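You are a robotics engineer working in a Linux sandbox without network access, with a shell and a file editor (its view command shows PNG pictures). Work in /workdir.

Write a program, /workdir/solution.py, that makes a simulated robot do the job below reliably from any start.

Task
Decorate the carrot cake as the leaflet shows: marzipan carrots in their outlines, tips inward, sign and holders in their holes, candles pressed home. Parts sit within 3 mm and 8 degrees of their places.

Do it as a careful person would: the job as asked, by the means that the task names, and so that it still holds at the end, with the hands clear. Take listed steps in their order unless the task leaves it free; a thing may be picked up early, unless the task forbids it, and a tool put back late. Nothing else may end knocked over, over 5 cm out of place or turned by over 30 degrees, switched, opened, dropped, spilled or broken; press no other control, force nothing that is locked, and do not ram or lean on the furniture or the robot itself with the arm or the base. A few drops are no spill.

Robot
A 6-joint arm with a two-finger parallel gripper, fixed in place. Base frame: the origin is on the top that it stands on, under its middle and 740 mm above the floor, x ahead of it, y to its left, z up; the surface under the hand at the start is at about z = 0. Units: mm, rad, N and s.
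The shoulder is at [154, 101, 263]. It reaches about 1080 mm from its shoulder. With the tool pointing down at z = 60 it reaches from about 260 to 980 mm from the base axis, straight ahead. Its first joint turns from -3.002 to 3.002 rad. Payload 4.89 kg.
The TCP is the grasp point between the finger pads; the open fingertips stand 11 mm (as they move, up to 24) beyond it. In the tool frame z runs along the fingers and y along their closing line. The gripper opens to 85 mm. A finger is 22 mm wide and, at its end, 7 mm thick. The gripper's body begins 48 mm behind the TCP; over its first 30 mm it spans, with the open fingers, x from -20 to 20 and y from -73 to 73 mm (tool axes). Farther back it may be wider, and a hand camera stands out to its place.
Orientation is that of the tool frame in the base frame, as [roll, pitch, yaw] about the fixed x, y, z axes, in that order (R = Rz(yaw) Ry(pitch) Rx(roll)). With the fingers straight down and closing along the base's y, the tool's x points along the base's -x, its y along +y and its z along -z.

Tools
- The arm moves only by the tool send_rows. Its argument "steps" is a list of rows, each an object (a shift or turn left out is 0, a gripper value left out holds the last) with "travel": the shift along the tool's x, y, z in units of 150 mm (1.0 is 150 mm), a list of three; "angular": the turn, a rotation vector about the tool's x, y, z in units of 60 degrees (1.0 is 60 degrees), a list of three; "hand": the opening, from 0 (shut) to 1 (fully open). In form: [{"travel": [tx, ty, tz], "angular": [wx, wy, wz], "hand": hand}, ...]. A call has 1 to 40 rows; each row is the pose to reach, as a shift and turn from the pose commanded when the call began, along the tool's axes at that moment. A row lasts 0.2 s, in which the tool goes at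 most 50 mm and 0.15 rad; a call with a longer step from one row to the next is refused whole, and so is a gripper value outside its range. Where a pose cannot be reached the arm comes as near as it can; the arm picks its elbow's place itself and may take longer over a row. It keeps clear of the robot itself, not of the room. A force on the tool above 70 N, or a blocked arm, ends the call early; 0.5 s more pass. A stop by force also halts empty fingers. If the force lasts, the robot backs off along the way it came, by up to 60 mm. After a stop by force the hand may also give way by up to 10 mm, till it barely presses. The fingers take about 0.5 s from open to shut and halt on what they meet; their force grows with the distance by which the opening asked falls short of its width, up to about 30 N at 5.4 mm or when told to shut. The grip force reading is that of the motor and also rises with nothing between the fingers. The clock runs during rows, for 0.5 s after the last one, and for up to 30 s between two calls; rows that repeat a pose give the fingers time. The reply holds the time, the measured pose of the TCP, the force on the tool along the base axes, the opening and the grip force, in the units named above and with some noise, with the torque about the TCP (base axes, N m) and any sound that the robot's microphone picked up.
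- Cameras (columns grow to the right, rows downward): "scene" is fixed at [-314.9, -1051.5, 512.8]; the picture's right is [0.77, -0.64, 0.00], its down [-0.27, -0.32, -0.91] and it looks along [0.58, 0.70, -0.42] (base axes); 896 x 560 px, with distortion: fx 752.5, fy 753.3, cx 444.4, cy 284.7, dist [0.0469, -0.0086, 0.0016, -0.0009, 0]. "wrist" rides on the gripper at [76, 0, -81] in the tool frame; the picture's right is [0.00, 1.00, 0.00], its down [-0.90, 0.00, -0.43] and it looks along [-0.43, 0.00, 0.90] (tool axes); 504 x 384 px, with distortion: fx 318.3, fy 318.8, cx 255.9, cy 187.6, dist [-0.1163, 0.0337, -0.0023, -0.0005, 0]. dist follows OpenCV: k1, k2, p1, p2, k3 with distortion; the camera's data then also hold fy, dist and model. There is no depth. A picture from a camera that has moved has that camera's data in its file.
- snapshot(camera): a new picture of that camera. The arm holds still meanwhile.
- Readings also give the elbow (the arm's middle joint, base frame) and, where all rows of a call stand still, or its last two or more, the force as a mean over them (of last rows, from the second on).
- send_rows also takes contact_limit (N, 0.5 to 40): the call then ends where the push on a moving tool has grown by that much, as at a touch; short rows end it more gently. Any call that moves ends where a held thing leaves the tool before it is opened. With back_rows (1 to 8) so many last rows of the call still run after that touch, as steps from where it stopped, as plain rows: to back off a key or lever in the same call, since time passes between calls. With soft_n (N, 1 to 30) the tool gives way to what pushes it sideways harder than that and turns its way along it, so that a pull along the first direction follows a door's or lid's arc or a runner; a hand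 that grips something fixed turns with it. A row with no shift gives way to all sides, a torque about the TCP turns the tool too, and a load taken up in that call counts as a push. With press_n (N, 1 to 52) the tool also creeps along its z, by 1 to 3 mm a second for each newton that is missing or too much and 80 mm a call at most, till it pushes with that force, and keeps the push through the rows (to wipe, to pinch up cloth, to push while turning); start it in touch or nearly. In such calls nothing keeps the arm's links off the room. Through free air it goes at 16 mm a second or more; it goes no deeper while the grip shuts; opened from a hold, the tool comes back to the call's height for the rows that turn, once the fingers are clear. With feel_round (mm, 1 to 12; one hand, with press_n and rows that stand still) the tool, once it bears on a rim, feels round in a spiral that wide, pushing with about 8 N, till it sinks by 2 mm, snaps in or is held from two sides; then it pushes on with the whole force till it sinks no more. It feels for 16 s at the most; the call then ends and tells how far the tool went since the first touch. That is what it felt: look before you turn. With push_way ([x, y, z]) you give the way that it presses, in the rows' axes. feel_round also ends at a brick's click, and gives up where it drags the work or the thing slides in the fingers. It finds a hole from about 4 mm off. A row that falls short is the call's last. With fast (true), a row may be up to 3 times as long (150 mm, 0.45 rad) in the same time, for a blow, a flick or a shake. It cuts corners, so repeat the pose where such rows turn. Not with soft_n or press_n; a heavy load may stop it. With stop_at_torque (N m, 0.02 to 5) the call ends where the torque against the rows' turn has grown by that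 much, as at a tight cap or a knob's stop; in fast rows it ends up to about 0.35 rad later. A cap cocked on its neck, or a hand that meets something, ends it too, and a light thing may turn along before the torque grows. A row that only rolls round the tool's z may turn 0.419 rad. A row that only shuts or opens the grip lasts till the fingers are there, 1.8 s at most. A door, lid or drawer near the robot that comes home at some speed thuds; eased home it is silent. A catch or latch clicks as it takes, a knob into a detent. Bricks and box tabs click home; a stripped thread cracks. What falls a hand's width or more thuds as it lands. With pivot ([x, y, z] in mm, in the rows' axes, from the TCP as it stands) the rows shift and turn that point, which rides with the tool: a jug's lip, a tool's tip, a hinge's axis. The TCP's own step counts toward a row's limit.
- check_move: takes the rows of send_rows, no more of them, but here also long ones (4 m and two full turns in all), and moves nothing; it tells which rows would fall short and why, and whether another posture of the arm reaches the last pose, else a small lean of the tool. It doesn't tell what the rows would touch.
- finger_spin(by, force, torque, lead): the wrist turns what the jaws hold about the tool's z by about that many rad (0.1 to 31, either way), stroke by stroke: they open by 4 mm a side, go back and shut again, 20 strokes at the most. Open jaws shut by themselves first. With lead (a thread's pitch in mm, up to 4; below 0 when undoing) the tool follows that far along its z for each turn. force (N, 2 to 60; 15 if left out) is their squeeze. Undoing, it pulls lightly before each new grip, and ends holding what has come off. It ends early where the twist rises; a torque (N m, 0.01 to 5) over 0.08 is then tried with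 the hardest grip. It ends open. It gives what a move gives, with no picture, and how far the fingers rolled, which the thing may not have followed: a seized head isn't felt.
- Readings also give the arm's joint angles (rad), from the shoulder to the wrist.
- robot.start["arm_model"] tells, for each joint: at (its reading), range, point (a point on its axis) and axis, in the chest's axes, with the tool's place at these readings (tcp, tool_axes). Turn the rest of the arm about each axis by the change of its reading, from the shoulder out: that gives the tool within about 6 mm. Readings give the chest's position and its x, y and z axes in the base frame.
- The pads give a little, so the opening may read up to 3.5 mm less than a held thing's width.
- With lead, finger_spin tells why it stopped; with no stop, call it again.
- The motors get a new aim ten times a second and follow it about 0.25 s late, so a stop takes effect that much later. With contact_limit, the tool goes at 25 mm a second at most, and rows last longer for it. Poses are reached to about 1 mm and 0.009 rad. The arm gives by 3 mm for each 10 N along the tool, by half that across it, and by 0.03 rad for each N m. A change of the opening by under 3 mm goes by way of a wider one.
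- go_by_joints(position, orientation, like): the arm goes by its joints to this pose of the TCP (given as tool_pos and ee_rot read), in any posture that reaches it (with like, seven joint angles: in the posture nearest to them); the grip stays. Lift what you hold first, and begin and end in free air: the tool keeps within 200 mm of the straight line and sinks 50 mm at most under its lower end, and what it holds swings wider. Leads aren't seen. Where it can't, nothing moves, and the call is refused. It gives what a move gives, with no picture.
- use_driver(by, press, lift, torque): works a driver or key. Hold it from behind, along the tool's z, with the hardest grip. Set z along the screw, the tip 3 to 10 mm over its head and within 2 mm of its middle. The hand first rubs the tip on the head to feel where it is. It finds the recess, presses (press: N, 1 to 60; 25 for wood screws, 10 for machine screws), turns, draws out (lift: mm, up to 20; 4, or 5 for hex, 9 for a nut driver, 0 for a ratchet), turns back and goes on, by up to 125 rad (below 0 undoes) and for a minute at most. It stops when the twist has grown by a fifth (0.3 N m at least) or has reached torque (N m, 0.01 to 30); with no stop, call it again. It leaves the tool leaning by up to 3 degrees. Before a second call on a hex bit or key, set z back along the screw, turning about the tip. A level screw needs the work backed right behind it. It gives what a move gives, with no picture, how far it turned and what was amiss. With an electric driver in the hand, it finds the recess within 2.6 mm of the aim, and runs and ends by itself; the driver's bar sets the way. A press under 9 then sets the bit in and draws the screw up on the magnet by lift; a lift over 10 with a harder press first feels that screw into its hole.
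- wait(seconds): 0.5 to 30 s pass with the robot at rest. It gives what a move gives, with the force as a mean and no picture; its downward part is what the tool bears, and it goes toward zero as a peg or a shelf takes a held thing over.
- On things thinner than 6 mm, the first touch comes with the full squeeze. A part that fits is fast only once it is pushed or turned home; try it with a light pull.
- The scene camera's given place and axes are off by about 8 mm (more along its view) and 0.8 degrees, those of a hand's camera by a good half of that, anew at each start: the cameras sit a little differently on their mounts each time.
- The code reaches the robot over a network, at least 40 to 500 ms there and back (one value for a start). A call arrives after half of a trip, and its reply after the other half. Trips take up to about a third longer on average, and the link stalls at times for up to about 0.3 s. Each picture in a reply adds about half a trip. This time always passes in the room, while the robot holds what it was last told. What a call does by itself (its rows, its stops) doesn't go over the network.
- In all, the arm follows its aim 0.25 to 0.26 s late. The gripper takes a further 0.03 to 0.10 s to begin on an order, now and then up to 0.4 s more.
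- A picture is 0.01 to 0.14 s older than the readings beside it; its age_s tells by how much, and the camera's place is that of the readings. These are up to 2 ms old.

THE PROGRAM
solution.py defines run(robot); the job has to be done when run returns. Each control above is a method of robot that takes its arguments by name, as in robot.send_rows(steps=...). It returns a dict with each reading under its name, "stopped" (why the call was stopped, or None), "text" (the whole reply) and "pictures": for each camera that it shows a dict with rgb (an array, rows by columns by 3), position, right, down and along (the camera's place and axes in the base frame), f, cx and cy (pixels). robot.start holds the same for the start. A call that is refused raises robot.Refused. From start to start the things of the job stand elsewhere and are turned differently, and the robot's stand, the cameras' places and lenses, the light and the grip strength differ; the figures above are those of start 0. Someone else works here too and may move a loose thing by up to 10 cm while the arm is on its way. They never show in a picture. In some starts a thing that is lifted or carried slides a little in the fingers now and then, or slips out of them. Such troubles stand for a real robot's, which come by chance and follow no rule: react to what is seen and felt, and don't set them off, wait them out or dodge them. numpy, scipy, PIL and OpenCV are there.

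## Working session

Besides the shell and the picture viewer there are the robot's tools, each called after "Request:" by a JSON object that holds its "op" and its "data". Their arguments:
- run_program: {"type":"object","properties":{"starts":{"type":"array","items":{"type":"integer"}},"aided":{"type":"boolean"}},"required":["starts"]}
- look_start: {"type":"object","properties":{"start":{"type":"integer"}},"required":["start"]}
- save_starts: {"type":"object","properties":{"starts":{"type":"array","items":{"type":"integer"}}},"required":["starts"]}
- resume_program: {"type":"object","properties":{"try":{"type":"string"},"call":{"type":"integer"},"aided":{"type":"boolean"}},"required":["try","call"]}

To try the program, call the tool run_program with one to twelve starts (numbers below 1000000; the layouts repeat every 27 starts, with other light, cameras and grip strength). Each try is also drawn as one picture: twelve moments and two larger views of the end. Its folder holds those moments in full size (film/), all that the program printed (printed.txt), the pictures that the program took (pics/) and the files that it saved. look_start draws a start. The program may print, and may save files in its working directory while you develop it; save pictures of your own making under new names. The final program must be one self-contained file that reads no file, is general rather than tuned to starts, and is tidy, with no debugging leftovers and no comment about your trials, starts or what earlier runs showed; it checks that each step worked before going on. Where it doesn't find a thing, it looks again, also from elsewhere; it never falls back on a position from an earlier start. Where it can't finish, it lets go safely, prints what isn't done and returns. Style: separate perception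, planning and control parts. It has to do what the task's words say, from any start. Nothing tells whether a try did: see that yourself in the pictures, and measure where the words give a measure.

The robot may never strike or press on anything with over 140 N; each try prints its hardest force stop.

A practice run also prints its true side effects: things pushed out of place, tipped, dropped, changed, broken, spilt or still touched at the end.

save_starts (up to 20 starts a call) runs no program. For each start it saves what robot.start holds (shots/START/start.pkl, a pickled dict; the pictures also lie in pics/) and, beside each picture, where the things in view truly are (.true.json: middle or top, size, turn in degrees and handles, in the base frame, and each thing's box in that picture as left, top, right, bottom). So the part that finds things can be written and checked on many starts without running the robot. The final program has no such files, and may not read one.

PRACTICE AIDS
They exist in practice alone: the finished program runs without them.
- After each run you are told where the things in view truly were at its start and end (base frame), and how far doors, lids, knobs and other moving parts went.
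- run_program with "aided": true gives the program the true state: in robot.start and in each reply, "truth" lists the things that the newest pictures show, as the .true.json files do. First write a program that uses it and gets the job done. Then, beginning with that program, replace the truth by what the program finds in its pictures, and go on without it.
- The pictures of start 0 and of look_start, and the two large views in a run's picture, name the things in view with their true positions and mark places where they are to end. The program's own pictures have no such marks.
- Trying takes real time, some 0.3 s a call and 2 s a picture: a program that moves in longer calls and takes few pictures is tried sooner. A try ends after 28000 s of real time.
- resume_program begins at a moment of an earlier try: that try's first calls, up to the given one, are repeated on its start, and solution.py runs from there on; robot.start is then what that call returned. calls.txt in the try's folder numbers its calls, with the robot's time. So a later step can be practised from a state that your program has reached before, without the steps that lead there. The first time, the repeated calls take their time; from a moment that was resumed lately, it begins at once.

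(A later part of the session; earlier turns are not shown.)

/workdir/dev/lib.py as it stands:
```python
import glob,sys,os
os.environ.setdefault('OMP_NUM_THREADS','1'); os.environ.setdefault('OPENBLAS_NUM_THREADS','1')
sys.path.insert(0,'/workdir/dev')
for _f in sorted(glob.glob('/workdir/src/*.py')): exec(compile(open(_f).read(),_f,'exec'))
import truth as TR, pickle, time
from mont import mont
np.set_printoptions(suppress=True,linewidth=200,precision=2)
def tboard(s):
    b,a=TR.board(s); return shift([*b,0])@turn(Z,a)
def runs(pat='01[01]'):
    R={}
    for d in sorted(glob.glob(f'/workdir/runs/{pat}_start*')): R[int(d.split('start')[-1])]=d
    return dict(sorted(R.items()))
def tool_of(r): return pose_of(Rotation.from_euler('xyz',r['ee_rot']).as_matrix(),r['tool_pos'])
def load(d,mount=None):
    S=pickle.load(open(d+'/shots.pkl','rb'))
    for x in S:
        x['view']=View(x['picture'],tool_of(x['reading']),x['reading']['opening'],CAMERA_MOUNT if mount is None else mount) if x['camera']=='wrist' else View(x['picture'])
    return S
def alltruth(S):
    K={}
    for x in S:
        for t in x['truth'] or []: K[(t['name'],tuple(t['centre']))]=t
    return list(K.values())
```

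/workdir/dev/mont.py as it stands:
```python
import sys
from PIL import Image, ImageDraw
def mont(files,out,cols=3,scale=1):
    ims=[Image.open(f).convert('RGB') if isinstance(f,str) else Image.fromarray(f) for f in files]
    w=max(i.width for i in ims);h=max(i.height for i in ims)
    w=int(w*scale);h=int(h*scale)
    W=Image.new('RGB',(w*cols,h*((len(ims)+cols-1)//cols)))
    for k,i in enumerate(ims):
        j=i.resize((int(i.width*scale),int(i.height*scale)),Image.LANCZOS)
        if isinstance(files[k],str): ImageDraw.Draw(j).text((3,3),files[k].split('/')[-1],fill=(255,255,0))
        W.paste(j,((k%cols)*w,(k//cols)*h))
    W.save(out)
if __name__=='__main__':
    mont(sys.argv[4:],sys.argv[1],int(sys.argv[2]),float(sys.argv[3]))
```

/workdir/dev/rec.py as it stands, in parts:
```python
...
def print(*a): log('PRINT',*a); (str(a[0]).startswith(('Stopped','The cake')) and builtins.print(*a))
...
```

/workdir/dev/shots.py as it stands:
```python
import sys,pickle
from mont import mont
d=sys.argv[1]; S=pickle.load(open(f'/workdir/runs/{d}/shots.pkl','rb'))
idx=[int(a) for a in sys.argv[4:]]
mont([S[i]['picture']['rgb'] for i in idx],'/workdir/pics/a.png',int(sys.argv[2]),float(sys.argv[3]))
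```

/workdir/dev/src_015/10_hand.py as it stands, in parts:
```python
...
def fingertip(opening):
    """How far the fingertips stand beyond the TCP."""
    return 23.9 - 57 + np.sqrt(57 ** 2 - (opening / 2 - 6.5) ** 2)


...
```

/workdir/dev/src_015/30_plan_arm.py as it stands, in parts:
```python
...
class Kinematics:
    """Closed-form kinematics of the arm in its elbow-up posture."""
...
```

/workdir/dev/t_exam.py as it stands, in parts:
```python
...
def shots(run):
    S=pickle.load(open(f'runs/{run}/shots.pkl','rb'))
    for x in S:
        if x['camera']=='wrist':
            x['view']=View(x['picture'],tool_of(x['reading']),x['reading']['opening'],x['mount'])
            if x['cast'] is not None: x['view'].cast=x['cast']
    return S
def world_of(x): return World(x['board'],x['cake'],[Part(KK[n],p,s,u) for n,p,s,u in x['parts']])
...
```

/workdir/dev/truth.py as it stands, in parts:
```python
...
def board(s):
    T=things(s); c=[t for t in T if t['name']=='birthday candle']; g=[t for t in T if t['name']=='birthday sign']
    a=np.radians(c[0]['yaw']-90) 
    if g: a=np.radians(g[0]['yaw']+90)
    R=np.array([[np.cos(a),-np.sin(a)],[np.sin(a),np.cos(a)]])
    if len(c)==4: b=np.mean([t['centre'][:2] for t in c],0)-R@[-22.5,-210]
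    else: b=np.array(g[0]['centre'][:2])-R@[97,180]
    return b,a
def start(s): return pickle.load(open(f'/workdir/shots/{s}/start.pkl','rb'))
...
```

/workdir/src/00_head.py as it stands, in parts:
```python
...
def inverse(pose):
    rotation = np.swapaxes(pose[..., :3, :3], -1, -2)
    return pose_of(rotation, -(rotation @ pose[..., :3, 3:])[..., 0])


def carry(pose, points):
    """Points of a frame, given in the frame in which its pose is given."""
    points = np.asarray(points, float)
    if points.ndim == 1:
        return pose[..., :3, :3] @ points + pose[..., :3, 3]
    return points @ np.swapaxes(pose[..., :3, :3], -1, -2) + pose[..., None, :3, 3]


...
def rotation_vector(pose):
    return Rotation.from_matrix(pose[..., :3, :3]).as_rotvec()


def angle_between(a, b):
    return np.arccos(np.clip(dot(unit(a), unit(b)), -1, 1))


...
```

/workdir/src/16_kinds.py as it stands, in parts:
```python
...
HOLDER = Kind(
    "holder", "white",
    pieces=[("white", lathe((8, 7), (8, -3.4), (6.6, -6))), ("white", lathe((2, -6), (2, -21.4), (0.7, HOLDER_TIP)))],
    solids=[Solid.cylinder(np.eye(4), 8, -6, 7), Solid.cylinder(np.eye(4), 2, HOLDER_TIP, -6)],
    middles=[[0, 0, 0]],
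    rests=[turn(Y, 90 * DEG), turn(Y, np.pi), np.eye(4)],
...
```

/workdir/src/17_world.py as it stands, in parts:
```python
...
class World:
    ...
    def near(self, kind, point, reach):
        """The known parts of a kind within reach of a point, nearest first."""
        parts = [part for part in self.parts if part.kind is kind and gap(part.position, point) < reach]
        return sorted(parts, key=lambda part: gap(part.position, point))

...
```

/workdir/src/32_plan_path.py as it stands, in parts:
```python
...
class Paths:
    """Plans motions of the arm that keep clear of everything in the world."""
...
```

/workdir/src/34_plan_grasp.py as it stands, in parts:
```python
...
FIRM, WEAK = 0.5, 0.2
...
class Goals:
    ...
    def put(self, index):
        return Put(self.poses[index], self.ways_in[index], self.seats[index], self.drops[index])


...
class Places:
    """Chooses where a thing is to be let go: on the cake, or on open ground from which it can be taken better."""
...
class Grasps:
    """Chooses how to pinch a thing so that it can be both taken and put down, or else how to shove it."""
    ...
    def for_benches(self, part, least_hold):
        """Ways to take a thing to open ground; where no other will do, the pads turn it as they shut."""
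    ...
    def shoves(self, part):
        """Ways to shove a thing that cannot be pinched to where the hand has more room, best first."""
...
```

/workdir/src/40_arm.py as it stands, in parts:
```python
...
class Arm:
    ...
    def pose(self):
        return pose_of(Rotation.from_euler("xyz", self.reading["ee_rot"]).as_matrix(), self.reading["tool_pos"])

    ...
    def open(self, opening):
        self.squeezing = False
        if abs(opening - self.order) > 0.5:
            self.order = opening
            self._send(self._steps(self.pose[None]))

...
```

View /workdir/runs/028_start101/film.png

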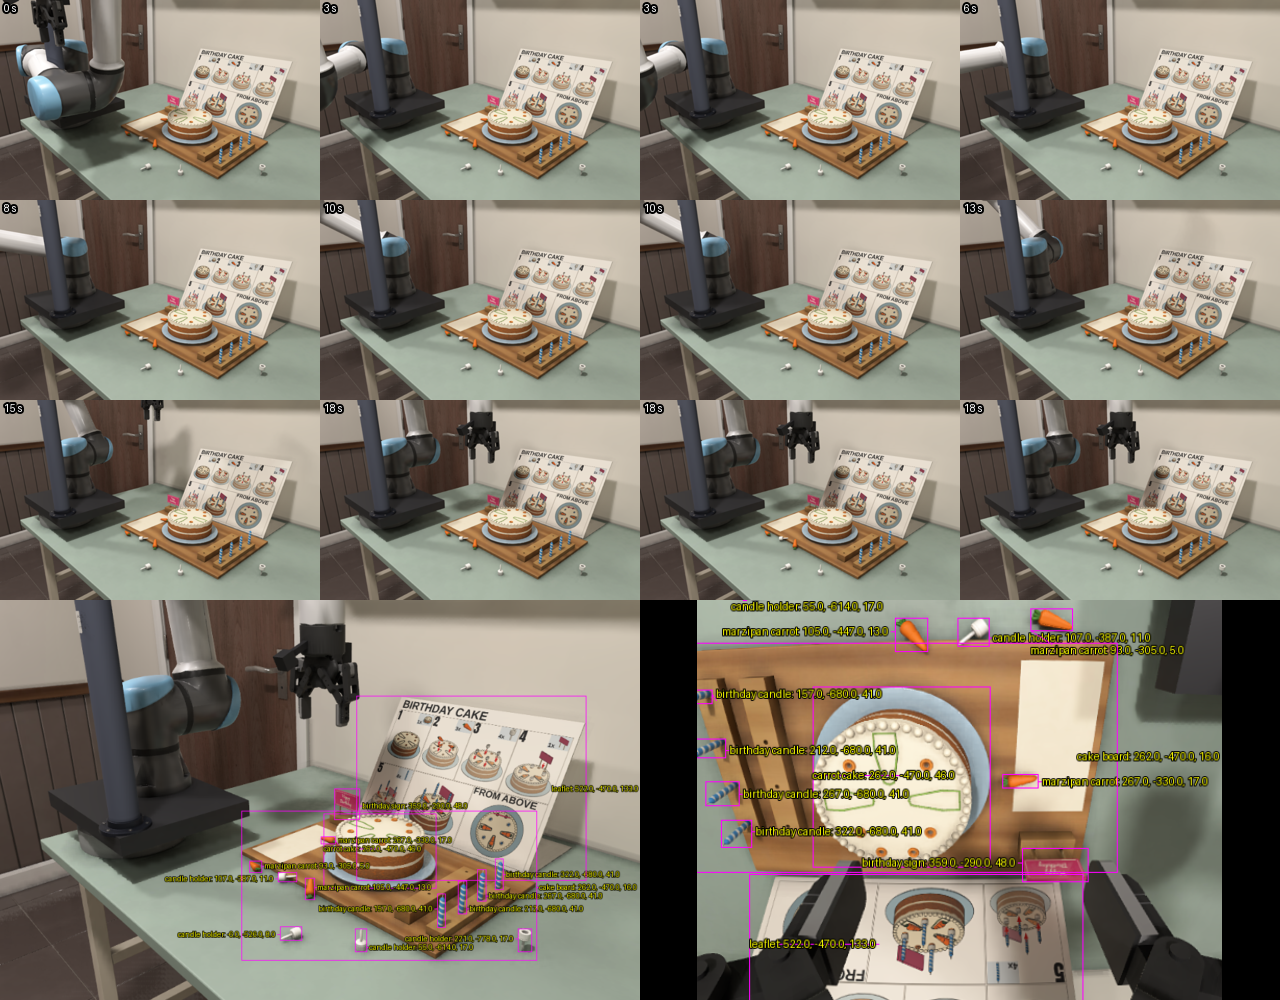

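```bash
cd /workdir && cat src/34_plan_grasp.py
```

```text
LEAST_ROOM = 1.0
STAND_OFF = 70.0
LET_GO = 8.0
FIRM, WEAK = 0.5, 0.2


def attitudes(headings, tilts, leans):
    """Turns of the tool from straight down: leans about its closing line, tilts of that line, headings."""
    heading, tilt, lean = grid(headings, tilts, leans).T * DEG
    return turn(Z, heading) @ turn(X, tilt) @ turn(Y, lean) @ TOOL_DOWN


def on_tiptoe(turns, opening):
    """The tool, so turned, with the lowest part of its fingertips at the origin."""
    tips = carry(turns, finger_points(opening)[:8])
    lowest = tips[..., 2].min(axis=1, keepdims=True)
    shares = ramp(tips[..., 2] - lowest, 9, 0)[..., None]
    return shift(-np.c_[(shares * tips[..., :2]).sum(axis=1) / shares.sum(axis=1), lowest]) @ turns


@lru_cache(maxsize=None)
def grasps_of(grip, least_hold):
    """Tool poses in a thing's frame for a grip, their costs, and a number that equally turned ones share."""
    spins, pitches = np.array(list(grip.spins)) * DEG, np.arange(24) * 15 * DEG
    turns = (turn(Z, spins)[:, None] @ turn(Y, pitches)).reshape(-1, 4, 4)
    tip, depths = fingertip(grip.width), np.r_[np.arange(0.2, 5.1, 0.8), 7, 9, 13, 17]
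    pads = grid([-8.5, -7, -5.5, -4, -2, 0, 2, 4, 5.5, 7, 8.5], [0], tip - depths + grip.thickness / 2.5)
    poses = (turns[:, None] @ shift(-pads)).reshape(-1, 4, 4)
    x, _, z = np.moveaxis(carry(inverse(poses), np.linspace(-0.5, 0.5, 9)[:, None] * grip.length * Z), -1, 0)
    inside = np.minimum(PAD_HALF_WIDTH - np.abs(x), tip - z) + grip.thickness / 2
    hold = grip.firmness * np.mean(0.8 * ramp(inside, -0.5, 2.5) + 0.2 * ramp(inside, 2.5, 7), axis=1)
    costs = 5 * (1 - hold) + 0.03 * np.abs(x.mean(axis=1))
    costs += np.repeat(list(grip.spins.values()), len(pitches) * len(pads))
    kept = hold > least_hold
    return grip.frame @ poses[kept], costs[kept], np.flatnonzero(kept) // len(pads)


def tilt_cost(z_up):
    """What it costs to lean the tool, by the upward share of its z axis."""
    return 0.8 * np.arccos(np.clip(-z_up, -1, 1)) ** 2


def tightness(room):
    """What it costs to have so little room round the hand."""
    return np.where(room > LEAST_ROOM, 0.6 * np.maximum(2.2 - room, 0) + 0.02 * np.maximum(10 - room, 0), np.inf)


def backed(tool, distances):
    return tool[..., None, :, :] @ shift(-np.array(distances, float)[:, None] * Z)


def cheapest(costs, groups):
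    """The index of the cheapest in each group, cheapest first."""
    order = np.argsort(costs)
    return order[np.sort(np.unique(groups[order], return_index=True)[1])]


def untried(part, tools):
    """Which tool poses differ from all in which a thing has been handled."""
    return ~np.any([np.zeros(len(tools), bool), *(alike(tools, tried, 9, 20 * DEG) for tried in part.tried)], axis=0)


@dataclass
class Put:
    """Where to let a thing go: its pose, the shift up to where it hovers first, and the seat (or -1) below."""

    pose: np.ndarray
    way_in: np.ndarray
    seat: int
    drop: float

    def moved(self, move):
        return replace(self, pose=move @ self.pose)

    def course(self, held):
        """The tool's poses when it hovers, when it lets go and when it has backed off."""
        tool, far = backed(self.pose @ inverse(held), [0, STAND_OFF])
        return shift(self.way_in) @ tool, tool, far


@dataclass
class Goals:
    """Several puts, field by field, and their costs."""

    poses: np.ndarray
    ways_in: np.ndarray
    seats: np.ndarray
    drops: np.ndarray
    costs: np.ndarray

    def put(self, index):
        return Put(self.poses[index], self.ways_in[index], self.seats[index], self.drops[index])


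@dataclass
class Pick:
    """How to take a thing, and a put that can follow."""

    grip: Grip
    grasp: np.ndarray       # the tool's pose in the frame of the thing as it lies
    held: np.ndarray        # the thing's pose in the tool's frame, once the pads have turned it
    opening: float
    put: Put


@dataclass
class Shove:
    """A level stroke of the shut fingers from a pose of the tool, and how far it should move a thing."""

    start: np.ndarray
    stroke: np.ndarray
    way: np.ndarray


class Places:
    """Chooses where a thing is to be let go: on the cake, or on open ground from which it can be taken better."""

    RELEASES = attitudes([0], np.arange(-55, 56, 11), np.arange(-75, 76, 15))
    USUAL_PINCHES = shift(3 * Z) @ on_tiptoe(attitudes(np.arange(0, 360, 45), [0], [-40, -20, 0, 20, 40]), 32)

    def __init__(self, paths):
        self.paths, self.world, self.kinematics = paths, paths.world, paths.kinematics

    def seats(self, kind):
        """The free places on the cake. Candles fill those by the sign first, which only an upright hand reaches."""
        spins = np.arange(0, 360, 15 if kind.round else 360)
        seats, drops, spins = grid(self.world.free_seats(kind), kind.drops, spins).T
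        seats, costs = seats.astype(int), np.array([kind.drops[drop] for drop in drops])
        costs -= 0.01 * np.array(kind.seats)[seats, 0, 3] * (kind is CANDLE)
        poses = self.world.cake @ np.array(kind.seats)[seats] @ shift(drops[:, None] * Z) @ turn(Z, spins * DEG)
        return Goals(poses, (kind.depth + 25) * poses[:, :3, 2], seats, drops, costs)

    def access(self, spots, solids):
        """The share of the usual pinches for which there is room at each of some spots on the ground."""
        tools = backed(shift(spots)[:, None] @ self.USUAL_PINCHES, [0, STAND_OFF])
        return np.mean(self.paths.slack(tools, Hand(32), solids, 3).min(axis=2) > LEAST_ROOM, axis=1)

    def open_ground(self, kind, near, without=None):
        """Spots of bare, level ground that the hand can reach from most sides, the best ones near a point."""
        solids, radius = self.world.solids(without), 1.3 * np.linalg.norm(kind.skin, axis=1).max() + 4
        flat = grid(np.arange(-240, 111, 43), np.arange(-350, 351, 50))
        flat = flat[~within(flat, PAPER[0] - 35, PAPER[1] + 35)]
        spots = carry(self.world.board, np.c_[flat, BOARD_TOP * within(flat, 40 - BOARD_HALF, BOARD_HALF - 40)])
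        spots = spots[clearance(solids, spots[:, None] + lathe(*grid(np.linspace(0, radius, 5), [6])), 6) > 5]
        return spots[np.argsort(np.linalg.norm(spots - near, axis=1) - 1200 * self.access(spots, solids))[:8]]

    def releases(self, kind, width, grasps):
        """For each grasp and attitude: what it costs to let go so, the TCP's height, and the thing's fall."""
        ups = self.RELEASES[:, 2, :3] @ np.swapaxes(grasps[:, :3, :3], 1, 2)
        touching = kind.height(ups) + dot(ups, grasps[:, None, :3, 3])
        lowest = np.minimum(*(Hand(opening).lowest(self.RELEASES, 3) for opening in (width, width + LET_GO)))
        heights = np.maximum(touching + 0.5, 1.3 * LEAST_ROOM - lowest)
        falls = heights - touching
        costs = kind.awkward(ups) + falls / 5 + np.maximum(falls - 12, 0) + 0.3 * tilt_cost(self.RELEASES[:, 2, 2])
        return costs, heights, falls

    def benches(self, kind, width, grasp, spots):
        """Poses over some spots from which a thing, held by a grasp, falls so that it lies well."""
        costs, heights, falls = (values[0] for values in self.releases(kind, width, grasp[None]))
        headings = np.arange(0, 360, 30) + self.paths.random.integers(30)
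        spot, heading, way = grid(range(len(spots)), headings, np.argsort(costs)[:12]).astype(int).T
        tools = shift(spots[spot] + heights[way, None] * Z) @ turn(Z, heading * DEG) @ self.RELEASES[way]
        return Goals(tools @ inverse(grasp), np.tile(40 * Z, (len(way), 1)), np.full(len(way), -1), falls[way],
                     3 * costs[way] + 0.1 * spot)

    def _room(self, tools, ways_in, width, solids):
        """The least room that the hand has as it comes down to some poses, lets go and backs off."""
        entry = shift(ways_in[:, None] * np.array([[0], [0.5], [1]])) @ tools[:, None]
        leaving = backed(tools, [0, 20, 45, STAND_OFF])
        return np.minimum(self.paths.slack(entry, Hand(width), solids, 10).min(axis=1),
                          self.paths.slack(leaving, Hand(width + LET_GO), solids, 10).min(axis=1))

    def pairs(self, width, grasps, costs, groups, goals, starts, solids):
        """Pairs of a grasp's number and a put for which the hand has room, about the best first."""
        start_joints = self.kinematics.joints(starts)[0]
        tips = np.concatenate([finger_points(round(width + extra))[:8] for extra in (0, LET_GO)])
        x_up, y_up, z_up = (goals.poses[:, 2, :3] @ grasps[:, :3, axis].T for axis in range(3))
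        bounds = costs + goals.costs[:, None] + tilt_cost(z_up) + 1.5 * np.maximum(-x_up, 0)
        pairs = np.flatnonzero((z_up < -0.1) & (np.abs(y_up) < 0.85))
        pairs, tried = pairs[np.argsort(bounds.flat[pairs])], np.zeros(0, int)
        for first in range(0, min(len(pairs), 400000), 8000):
            goal, grasp = np.unravel_index(pairs[first:first + 8000], bounds.shape)
            tools, sorts = goals.poses[goal] @ grasps[grasp], groups[grasp] * len(goals.poses) + goal
            q, reached = self.kinematics.joints(tools)
            room = clearance(solids, carry(tools, tips), 10)
            totals = bounds[goal, grasp] + tightness(room) + 0.15 * self.paths.effort(start_joints[grasp], q)
            usable = np.flatnonzero(reached & (room > LEAST_ROOM) & ~np.isin(sorts, tried))
            usable = usable[cheapest(totals[usable], sorts[usable])]
            for batch in filter(len, np.array_split(usable, len(usable) // 150 + 1)):
                tried = np.r_[tried, sorts[batch]]
                room = self._room(tools[batch], goals.ways_in[goal[batch]], width, solids)
                for index in batch[np.argsort(totals[batch] + tightness(room))][:np.sum(room > LEAST_ROOM)]:
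                    yield grasp[index], goals.put(goal[index])
                if len(tried) > 5000:
                    return

    def puts(self, held, width, goals, tool, solids):
        """Ways to bring a thing, which has a pose in the tool's frame, to one of the goals."""
        none = np.zeros(1, int)
        return (put for _, put in self.pairs(width, inverse(held)[None], none, none, goals, tool[None], solids))


class Grasps:
    """Chooses how to pinch a thing so that it can be both taken and put down, or else how to shove it."""

    SKEWS = (0, 20, -20, 40, -40)
    SHOVERS = on_tiptoe(attitudes(np.arange(0, 360, 22.5), [-20, 0, 20], np.arange(-60, 61, 15)), 0)

    def __init__(self, places):
        self.places, self.paths, self.world, self.kinematics = places, places.paths, places.world, places.kinematics

    def access(self, part):
        spot = np.r_[part.position[:2], self.world.ground(part.position)]
        return self.places.access(spot[None], self.world.solids(part))[0]

    def lies_well(self, part):
        """Whether a thing lies as it would if it had been laid on open ground."""
        return (part.kind is SIGN or part.kind.awkward(part.pose[2, :3]) < 0.5) and self.access(part) > 0.7

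    def way_out(self, part):
        """The shift that frees a thing: along its axis out of a hole, else straight up."""
        sunk = clearance(self.world.solids(part), carry(part.pose, part.kind.skin), 1) < -7
        return (part.kind.depth + 12) * part.pose[:3, 2] if sunk else 6 * Z

    def _taking(self, part, turned, width, grasps, solids):
        """What it costs to come in, pinch and leave by each grasp, and the opening to come with."""
        tools = turned @ grasps
        across = (carry(part.pose, part.kind.points) @ tools[:, :3, 1].T) - dot(tools[:, :3, 3], tools[:, :3, 1])
        needed = np.maximum(2 * np.round(np.abs(across).max(axis=0)), width)
        choices = np.minimum(needed + np.array([[16], [9], [5]]), FULL_OPENING)
        rooms = np.zeros(choices.shape)
        for opening in np.unique(choices):
            near = backed(tools[np.nonzero(choices == opening)[1]], [0, 12])
            rooms[choices == opening] = clearance(solids, carry(near, finger_points(round(opening))), 10).min(axis=1)
        widest = np.ptp(part.kind.points @ grasps[:, :3, 1].T, axis=0)
        shuts = (widest < width + 3) | (clearance(part.kind.solids, carry(grasps, finger_points(round(width))), 1) > 0)
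        costs = np.where(shuts, tightness(rooms) + [[0], [0.4], [1.2]], np.inf)
        openings, costs = choices[costs.argmin(axis=0), np.arange(len(tools))], costs.min(axis=0)
        lifted = shift(self.way_out(part)) @ tools
        course = np.concatenate([backed(tools, [0, 35, STAND_OFF]), backed(lifted, [0, 25, 50])], axis=1)
        for opening in np.unique(openings[np.isfinite(costs)]):
            some = (openings == opening) & np.isfinite(costs)
            costs[some] += 0.3 * tightness(self.paths.slack(course[some], Hand(opening), solids, 10).min(axis=1))
        loads = carry(course[:, 3:] @ inverse(grasps)[:, None], part.kind.points[::5])
        return np.where(clearance(solids, loads, 1).min(axis=1) > -0.5, costs, np.inf), openings

    def _lots(self, part, turned, grip, least_hold, solids, extra_cost):
        """Grasps by which a thing can be taken if the pads turn it so, with costs, groups and openings, in lots."""
        grasps, costs, groups = grasps_of(grip, least_hold)
        tools = turned @ grasps
        keep = (tools[:, 2, 2] < -0.15) & (np.abs(tools[:, 2, 1]) < 0.65)
        keep[keep] = self.kinematics.joints(tools[keep])[1] & untried(part, tools[keep])
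        keep[keep] = clearance(solids, carry(tools[keep], finger_points(round(grip.width))[:8]), 2) > LEAST_ROOM
        grasps, groups = grasps[keep], groups[keep]
        costs = costs[keep] + tilt_cost(tools[keep, 2, 2]) + 2 * np.abs(tools[keep, 2, 1])
        if len(grasps):
            best = cheapest(costs, groups)
            extras = dict(zip(groups[best], extra_cost(grasps[best])))
            costs = costs + [extras[group] for group in groups]
        order = np.argsort(costs)[:np.isfinite(costs).sum()]
        for first in range(0, len(order), 600):
            lot = order[first:first + 600]
            extra, openings = self._taking(part, turned, grip.width, grasps[lot], solids)
            fine = np.isfinite(extra)
            if fine.any():
                yield grasps[lot][fine], (costs[lot] + extra)[fine], groups[lot][fine], openings[fine]

    def for_seats(self, part, least_hold):
        """Ways to take a thing after which it can be put into a free place on the cake."""
        def from_above(grasps):
            return np.where((goals.poses[:, 2, :3] @ grasps[:, :3, 2].T).min(axis=0) < -0.1, 0, np.inf)

        solids, goals = self.world.solids(part), self.places.seats(part.kind)
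        for grip in part.kind.grips:
            offers = {}
            for grasps, costs, groups, openings in self._lots(part, part.pose, grip, least_hold, solids, from_above):
                starts = part.pose @ grasps
                for index, put in self.places.pairs(grip.width, grasps, costs, groups, goals, starts, solids):
                    offers[groups[index]] = offers.get(groups[index], 0) + 1
                    if offers[groups[index]] < 4:
                        yield Pick(grip, grasps[index], inverse(grasps[index]), openings[index], put)

    def _for_bench(self, part, turned, grip, least_hold, solids):
        """The best few grasps of a grip by which a thing can be taken and laid down well, with costs and openings."""
        def letting_go(grasps):
            return 1.5 * self.places.releases(part.kind, grip.width, grasps)[0].min(axis=1)

        for grasps, costs, groups, openings in self._lots(part, turned, grip, least_hold, solids, letting_go):
            return [(costs[index], grip, grasps[index], openings[index]) for index in cheapest(costs, groups)[:6]]
        return []

    def for_benches(self, part, least_hold):
        """Ways to take a thing to open ground; where no other will do, the pads turn it as they shut."""
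        solids, spots = self.world.solids(part), None
        pivot = shift(carry(part.pose, part.kind.grips[0].frame[:3, 3]))
        sunk = min(clearance(solids, carry(part.pose, part.kind.points), 0), 0)
        for skew in self.SKEWS:
            turned = pivot @ turn(Z, skew * DEG) @ inverse(pivot) @ part.pose
            if clearance(solids, carry(turned, part.kind.points), 0) < sunk - 1:
                continue
            options = [option for grip in part.kind.grips if not skew or grip.width < 20
                       for option in self._for_bench(part, turned, grip, least_hold, solids)]
            for _, grip, grasp, opening in sorted(options, key=lambda option: option[0]):
                spots = self.places.open_ground(part.kind, part.position, part) if spots is None else spots
                goals = self.places.benches(part.kind, grip.width, grasp, spots)
                for put in islice(self.places.puts(inverse(grasp), grip.width, goals, turned @ grasp, solids), 1):
                    yield Pick(grip, inverse(part.pose) @ turned @ grasp, inverse(grasp), opening, put)

    def shoves(self, part):
        """Ways to shove a thing that cannot be pinched to where the hand has more room, best first."""
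        solids, shell = self.world.solids(part), carry(part.pose, part.kind.shell)
        ways = np.concatenate([circle(length, count=16) for length in (25, 45, 70)])
        tracks = shell + 2 * Z + (ways[:, None] * np.linspace(0.1, 1, 6)[:, None])[:, :, None]
        ways = ways[clearance(solids, tracks, 0).min(axis=1) > -0.5]
        ends = part.position + ways
        ends[:, 2] = self.world.ground(ends)
        worth = self.places.access(ends, solids) - self.access(part) - np.linalg.norm(ways, axis=1) / 1000
        strokes = [stroke for index in np.argsort(-worth)[:min(np.sum(worth > 0), 20)]
                   for stroke in self._strokes(part, shell, ways[index], -4 * worth[index], solids)]
        return [shove for _, shove in sorted(strokes, key=lambda stroke: stroke[0])]

    def _strokes(self, part, shell, way, base_cost, solids):
        """The best few strokes, with their costs, that meet a thing squarely and move it by a way."""
        ahead, middle = unit(way), carry(part.pose, part.kind.grips[0].frame[:3, 3])
        floor = self.world.ground(shell[shell[:, 2].argmin()])
        tools = np.concatenate([shift([*middle[:2], floor + lift]) @ self.SHOVERS for lift in (1.2, BOARD_TOP + 1.2)])
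        ends = shift(np.array([-20 * ahead, way - 10 * ahead]))[:, None] @ tools
        keep = self.kinematics.joints(ends)[1].all(axis=0)
        keep &= clearance(solids, carry(ends, finger_points(0)[:8]), 2).min(axis=0) > LEAST_ROOM
        tools, steps = tools[keep], np.arange(-60, 1, 3.0)
        # The gap between fingers and thing shrinks as fast as the fingers go if they meet it squarely.
        tip = fingertip(0)
        fingers = Solid.box(np.eye(4), [-PAD_HALF_WIDTH, -7, tip - 60], [PAD_HALF_WIDTH, 7, tip])
        gaps = fingers.distance(carry(inverse(shift(steps[:, None] * ahead) @ tools[:, None]), shell[::2])).min(axis=2)
        rows, touch = np.arange(len(tools)), np.argmax(gaps < 2, axis=1)
        square = (gaps[rows, touch - 1] - gaps[rows, touch]) / 3
        starts = shift((steps[touch] - 9)[:, None] * ahead) @ tools
        strokes = way + (9 + gaps[rows, touch])[:, None] * ahead
        costs = base_cost + 4 * (1 - square) + tilt_cost(tools[:, 2, 2])
        chosen = np.flatnonzero((touch > 0) & (square > 0.7) & untried(part, starts))
        chosen = chosen[np.argsort(costs[chosen])][:150]
        if not len(chosen):
            return []
        sweep = shift(strokes[chosen, None] * np.linspace(0, 1, 6)[:, None]) @ starts[chosen, None]
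        course = np.concatenate([sweep, backed(sweep[:, -1], [35, STAND_OFF])], axis=1)
        coming = backed(starts[chosen], [0, 15, 35, STAND_OFF])
        room = np.minimum(self.paths.slack(course, Hand(0), solids, 3).min(axis=1),
                          self.paths.slack(coming, Hand(0), self.world.solids(), 3).min(axis=1))
        return [(costs[index], Shove(starts[index], strokes[index], way)) for index in chosen[room > LEAST_ROOM][:2]]
```

```bash
cd /workdir && cat dev/t_exam.py | head -30; cat dev/t_plan.py; ./py dev/shots.py 025_start41 2 1.4 127 128
```

```text
from lib import *
KK={k.name:k for k in LEAFLET_ORDER}; NAMES={'carrot':('marzipan carrot',[-5,0,0]),'holder':('candle holder',[0,0,-9.5])}
def shots(run):
    S=pickle.load(open(f'runs/{run}/shots.pkl','rb'))
    for x in S:
        if x['camera']=='wrist':
            x['view']=View(x['picture'],tool_of(x['reading']),x['reading']['opening'],x['mount'])
            if x['cast'] is not None: x['view'].cast=x['cast']
    return S
def world_of(x): return World(x['board'],x['cake'],[Part(KK[n],p,s,u) for n,p,s,u in x['parts']])
if __name__=='__main__':
  for run in sys.argv[1:]:
    S=shots(run); seen=set(); i=0; out=[]
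    while i<len(S)-1:
        a,b=S[i],S[i+1]
        if not(a['tag'].endswith('examine') and b['tag'].endswith('examine')): i+=1; continue
        i+=2; V=[a['view'],b['view']]; w=world_of(b)
        for kn,(tn,mid) in NAMES.items():
          for t in b['truth']:
            c=np.array(t['centre']); key=(tuple(c),t['tilt'])
            if t['name']!=tn or key in seen or c[2]>40 or max(abs(gap(v.eye,c)-190) for v in V)>14 or max(np.abs(v.project(c)-v.centre).max() for v in V)>110: continue
            seen.add(key); K=KK[kn]; F=spot_parts(V,K,w,c,40)
            if not F: out.append(f"{kn[0]} t{t['tilt']} NONE"); continue
            p,sc=min(F,key=lambda f:gap(carry(f[0],mid),c)); e=carry(p,mid)-c; tilt=np.degrees(angle_between(p[:3,2],Z))
            if abs(e).max()>1 or abs(tilt-t['tilt'])>4 or t['tilt'] not in(0,1,90,92,180): out.append(f"{kn[0]} t{t['tilt']}>{tilt:.0f} {sc:.2f} ({e[0]:.1f},{e[1]:.1f},{e[2]:.1f})")
    print(run,len(seen),' | '.join(out),flush=True)
from t_shape import *
W=pickle.load(open('dev/worlds.pkl','rb')); KK={k.name:k for k in LEAFLET_ORDER}
def world(s):
    w=World(tboard(s),C[s][1]); w.parts=[Part(KK[n],frame_along(p[:3,2],p[:3,3]) if KK[n].round else p) for n,p in W[s]]
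    w.parts+=[Part(SIGN,w.board@shift([*SIGN_STAND,68]))]+[Part(CANDLE,w.board@shift([x,CANDLE_RACK_Y,41])) for x in RACK_HOLES_X]
    return w,Grasps(Places(Paths(Kinematics(TR.start(s)),w)))
def lean(T): return '%d'%np.degrees(angle_between(T[:3,2],-Z))
def first(g):
    t=time.process_time(); p=next(iter(g),None); return p,time.process_time()-t
def show(part,pick):
    g=pick.grip; c=carry(pick.held,g.frame[:3,3]); sk=np.degrees(np.linalg.norm(rotation_vector(pick.grasp@pick.held)))
    return f"g{part.kind.grips.index(g)} o{pick.opening:.0f} l{lean(part.pose@pick.grasp)}>{lean(pick.put.pose@inverse(pick.held))} pad({c[0]:.0f},{fingertip(g.width)-c[2]:.0f}) sk{sk:.0f} d{pick.put.drop:.0f} aw{part.kind.awkward(pick.put.pose[2,:3]):.1f}"
if __name__=='__main__':
  for s in map(int,sys.argv[1:]):
    w,G=world(s); print('==',s)
    for part in list(w.parts):
        if part.kind not in(CARROT,HOLDER): continue
        p,t=first(G.for_seats(part,FIRM)); line=f"{part.kind.name[0]} {part.position.round()} t{np.degrees(angle_between(part.pose[:3,2],Z)):.0f}"
        if p:
            if t>3: print(line,'seat',show(part,p),'%.1fs'%t)
            continue
        line+=' noseat %.1fs'%t+f' well={G.lies_well(part)}'
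        p,t=first(G.for_benches(part,FIRM))
        if p: print(line,'bench',show(part,p),'%.1fs'%t); continue
        line+=' nobench %.1fs'%t
        t=time.process_time(); S=G.shoves(part); t=time.process_time()-t
        print(line,'shoves',len(S),S and (S[0].way.round(),lean(S[0].start)),'%.1fs'%t,flush=True)
```

View /workdir/pics/a.png

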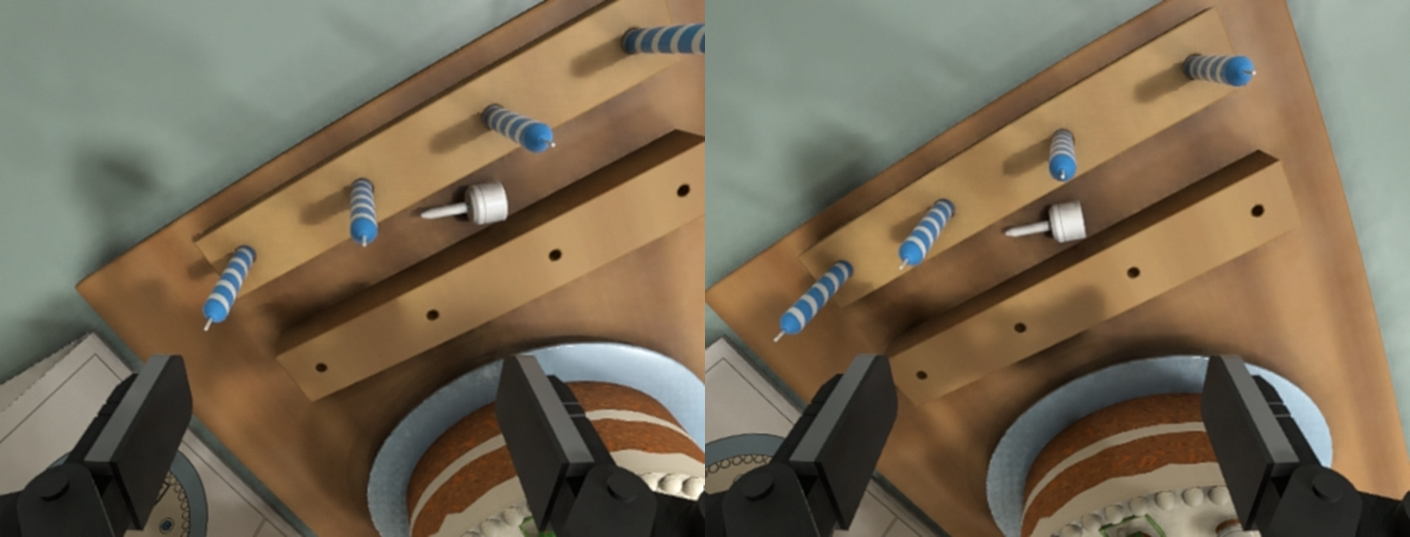

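```bash
cd /workdir && sed -i 's/if not skew or grip.width < 20/if not skew or grip.width < 40/' src/34_plan_grasp.py && cat > dev/t_41.py <<'E'
from t_exam import *
def lean(T): return '%d'%np.degrees(angle_between(T[:3,2],-Z))
def first(g):
    t=time.process_time(); p=next(iter(g),None); return p,time.process_time()-t
def show(part,pick):
    g=pick.grip; c=carry(pick.held,g.frame[:3,3]); sk=np.degrees(np.linalg.norm(rotation_vector(pick.grasp@pick.held)))
    return f"g{part.kind.grips.index(g)} o{pick.opening:.0f} l{lean(part.pose@pick.grasp)}>{lean(pick.put.pose@inverse(pick.held))} pad({c[0]:.0f},{fingertip(g.width)-c[2]:.0f}) sk{sk:.0f} d{pick.put.drop:.0f} aw{part.kind.awkward(pick.put.pose[2,:3]):.1f}"
if __name__=='__main__':
  S=shots('025_start41'); st=pickle.load(open('shots/14/start.pkl','rb'))
  for i in (90,101,110,119,128):
    w=world_of(S[i]); G=Grasps(Places(Paths(Kinematics(st),w)))
    part=w.near(HOLDER,np.array([278,-599,18]),20)[0]; print(i,carry(inverse(w.board),part.position),w.board[:2,3])
    for h in (FIRM,WEAK):
        p,t=first(G.for_benches(part,h)); print('  ',h,p and show(part,p),round(t,1))
    print('  shoves',len(G.shoves(part)))
E
./py dev/t_41.py
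```

```text
90 [ -34.2  -178.7    17.99] [ 312.55 -420.22]
   0.5 None 1.2
   0.2 g2 o54 l0>0 pad(2,5) sk20 d0 aw0.0 2.3
  shoves 0
101 [ -34.1  -178.63   17.95] [ 312.55 -420.22]
   0.5 None 0.9
   0.2 g2 o54 l0>0 pad(2,5) sk20 d0 aw0.0 2.1
  shoves 0
110 [ -34.11 -178.41   17.99] [ 312.55 -420.22]
   0.5 None 0.9
   0.2 g2 o54 l0>0 pad(2,5) sk20 d0 aw0.0 1.9
  shoves 0
119 [ -34.01 -178.64   18.  ] [ 312.55 -420.22]
   0.5 None 1.0
   0.2 g2 o54 l0>0 pad(2,5) sk20 d0 aw0.0 2.2
  shoves 0
128 [ -34.18 -178.94   18.  ] [ 312.55 -420.22]
   0.5 None 0.8
   0.2 g2 o54 l0>0 pad(2,5) sk20 d0 aw0.0 2.2
  shoves 0
```

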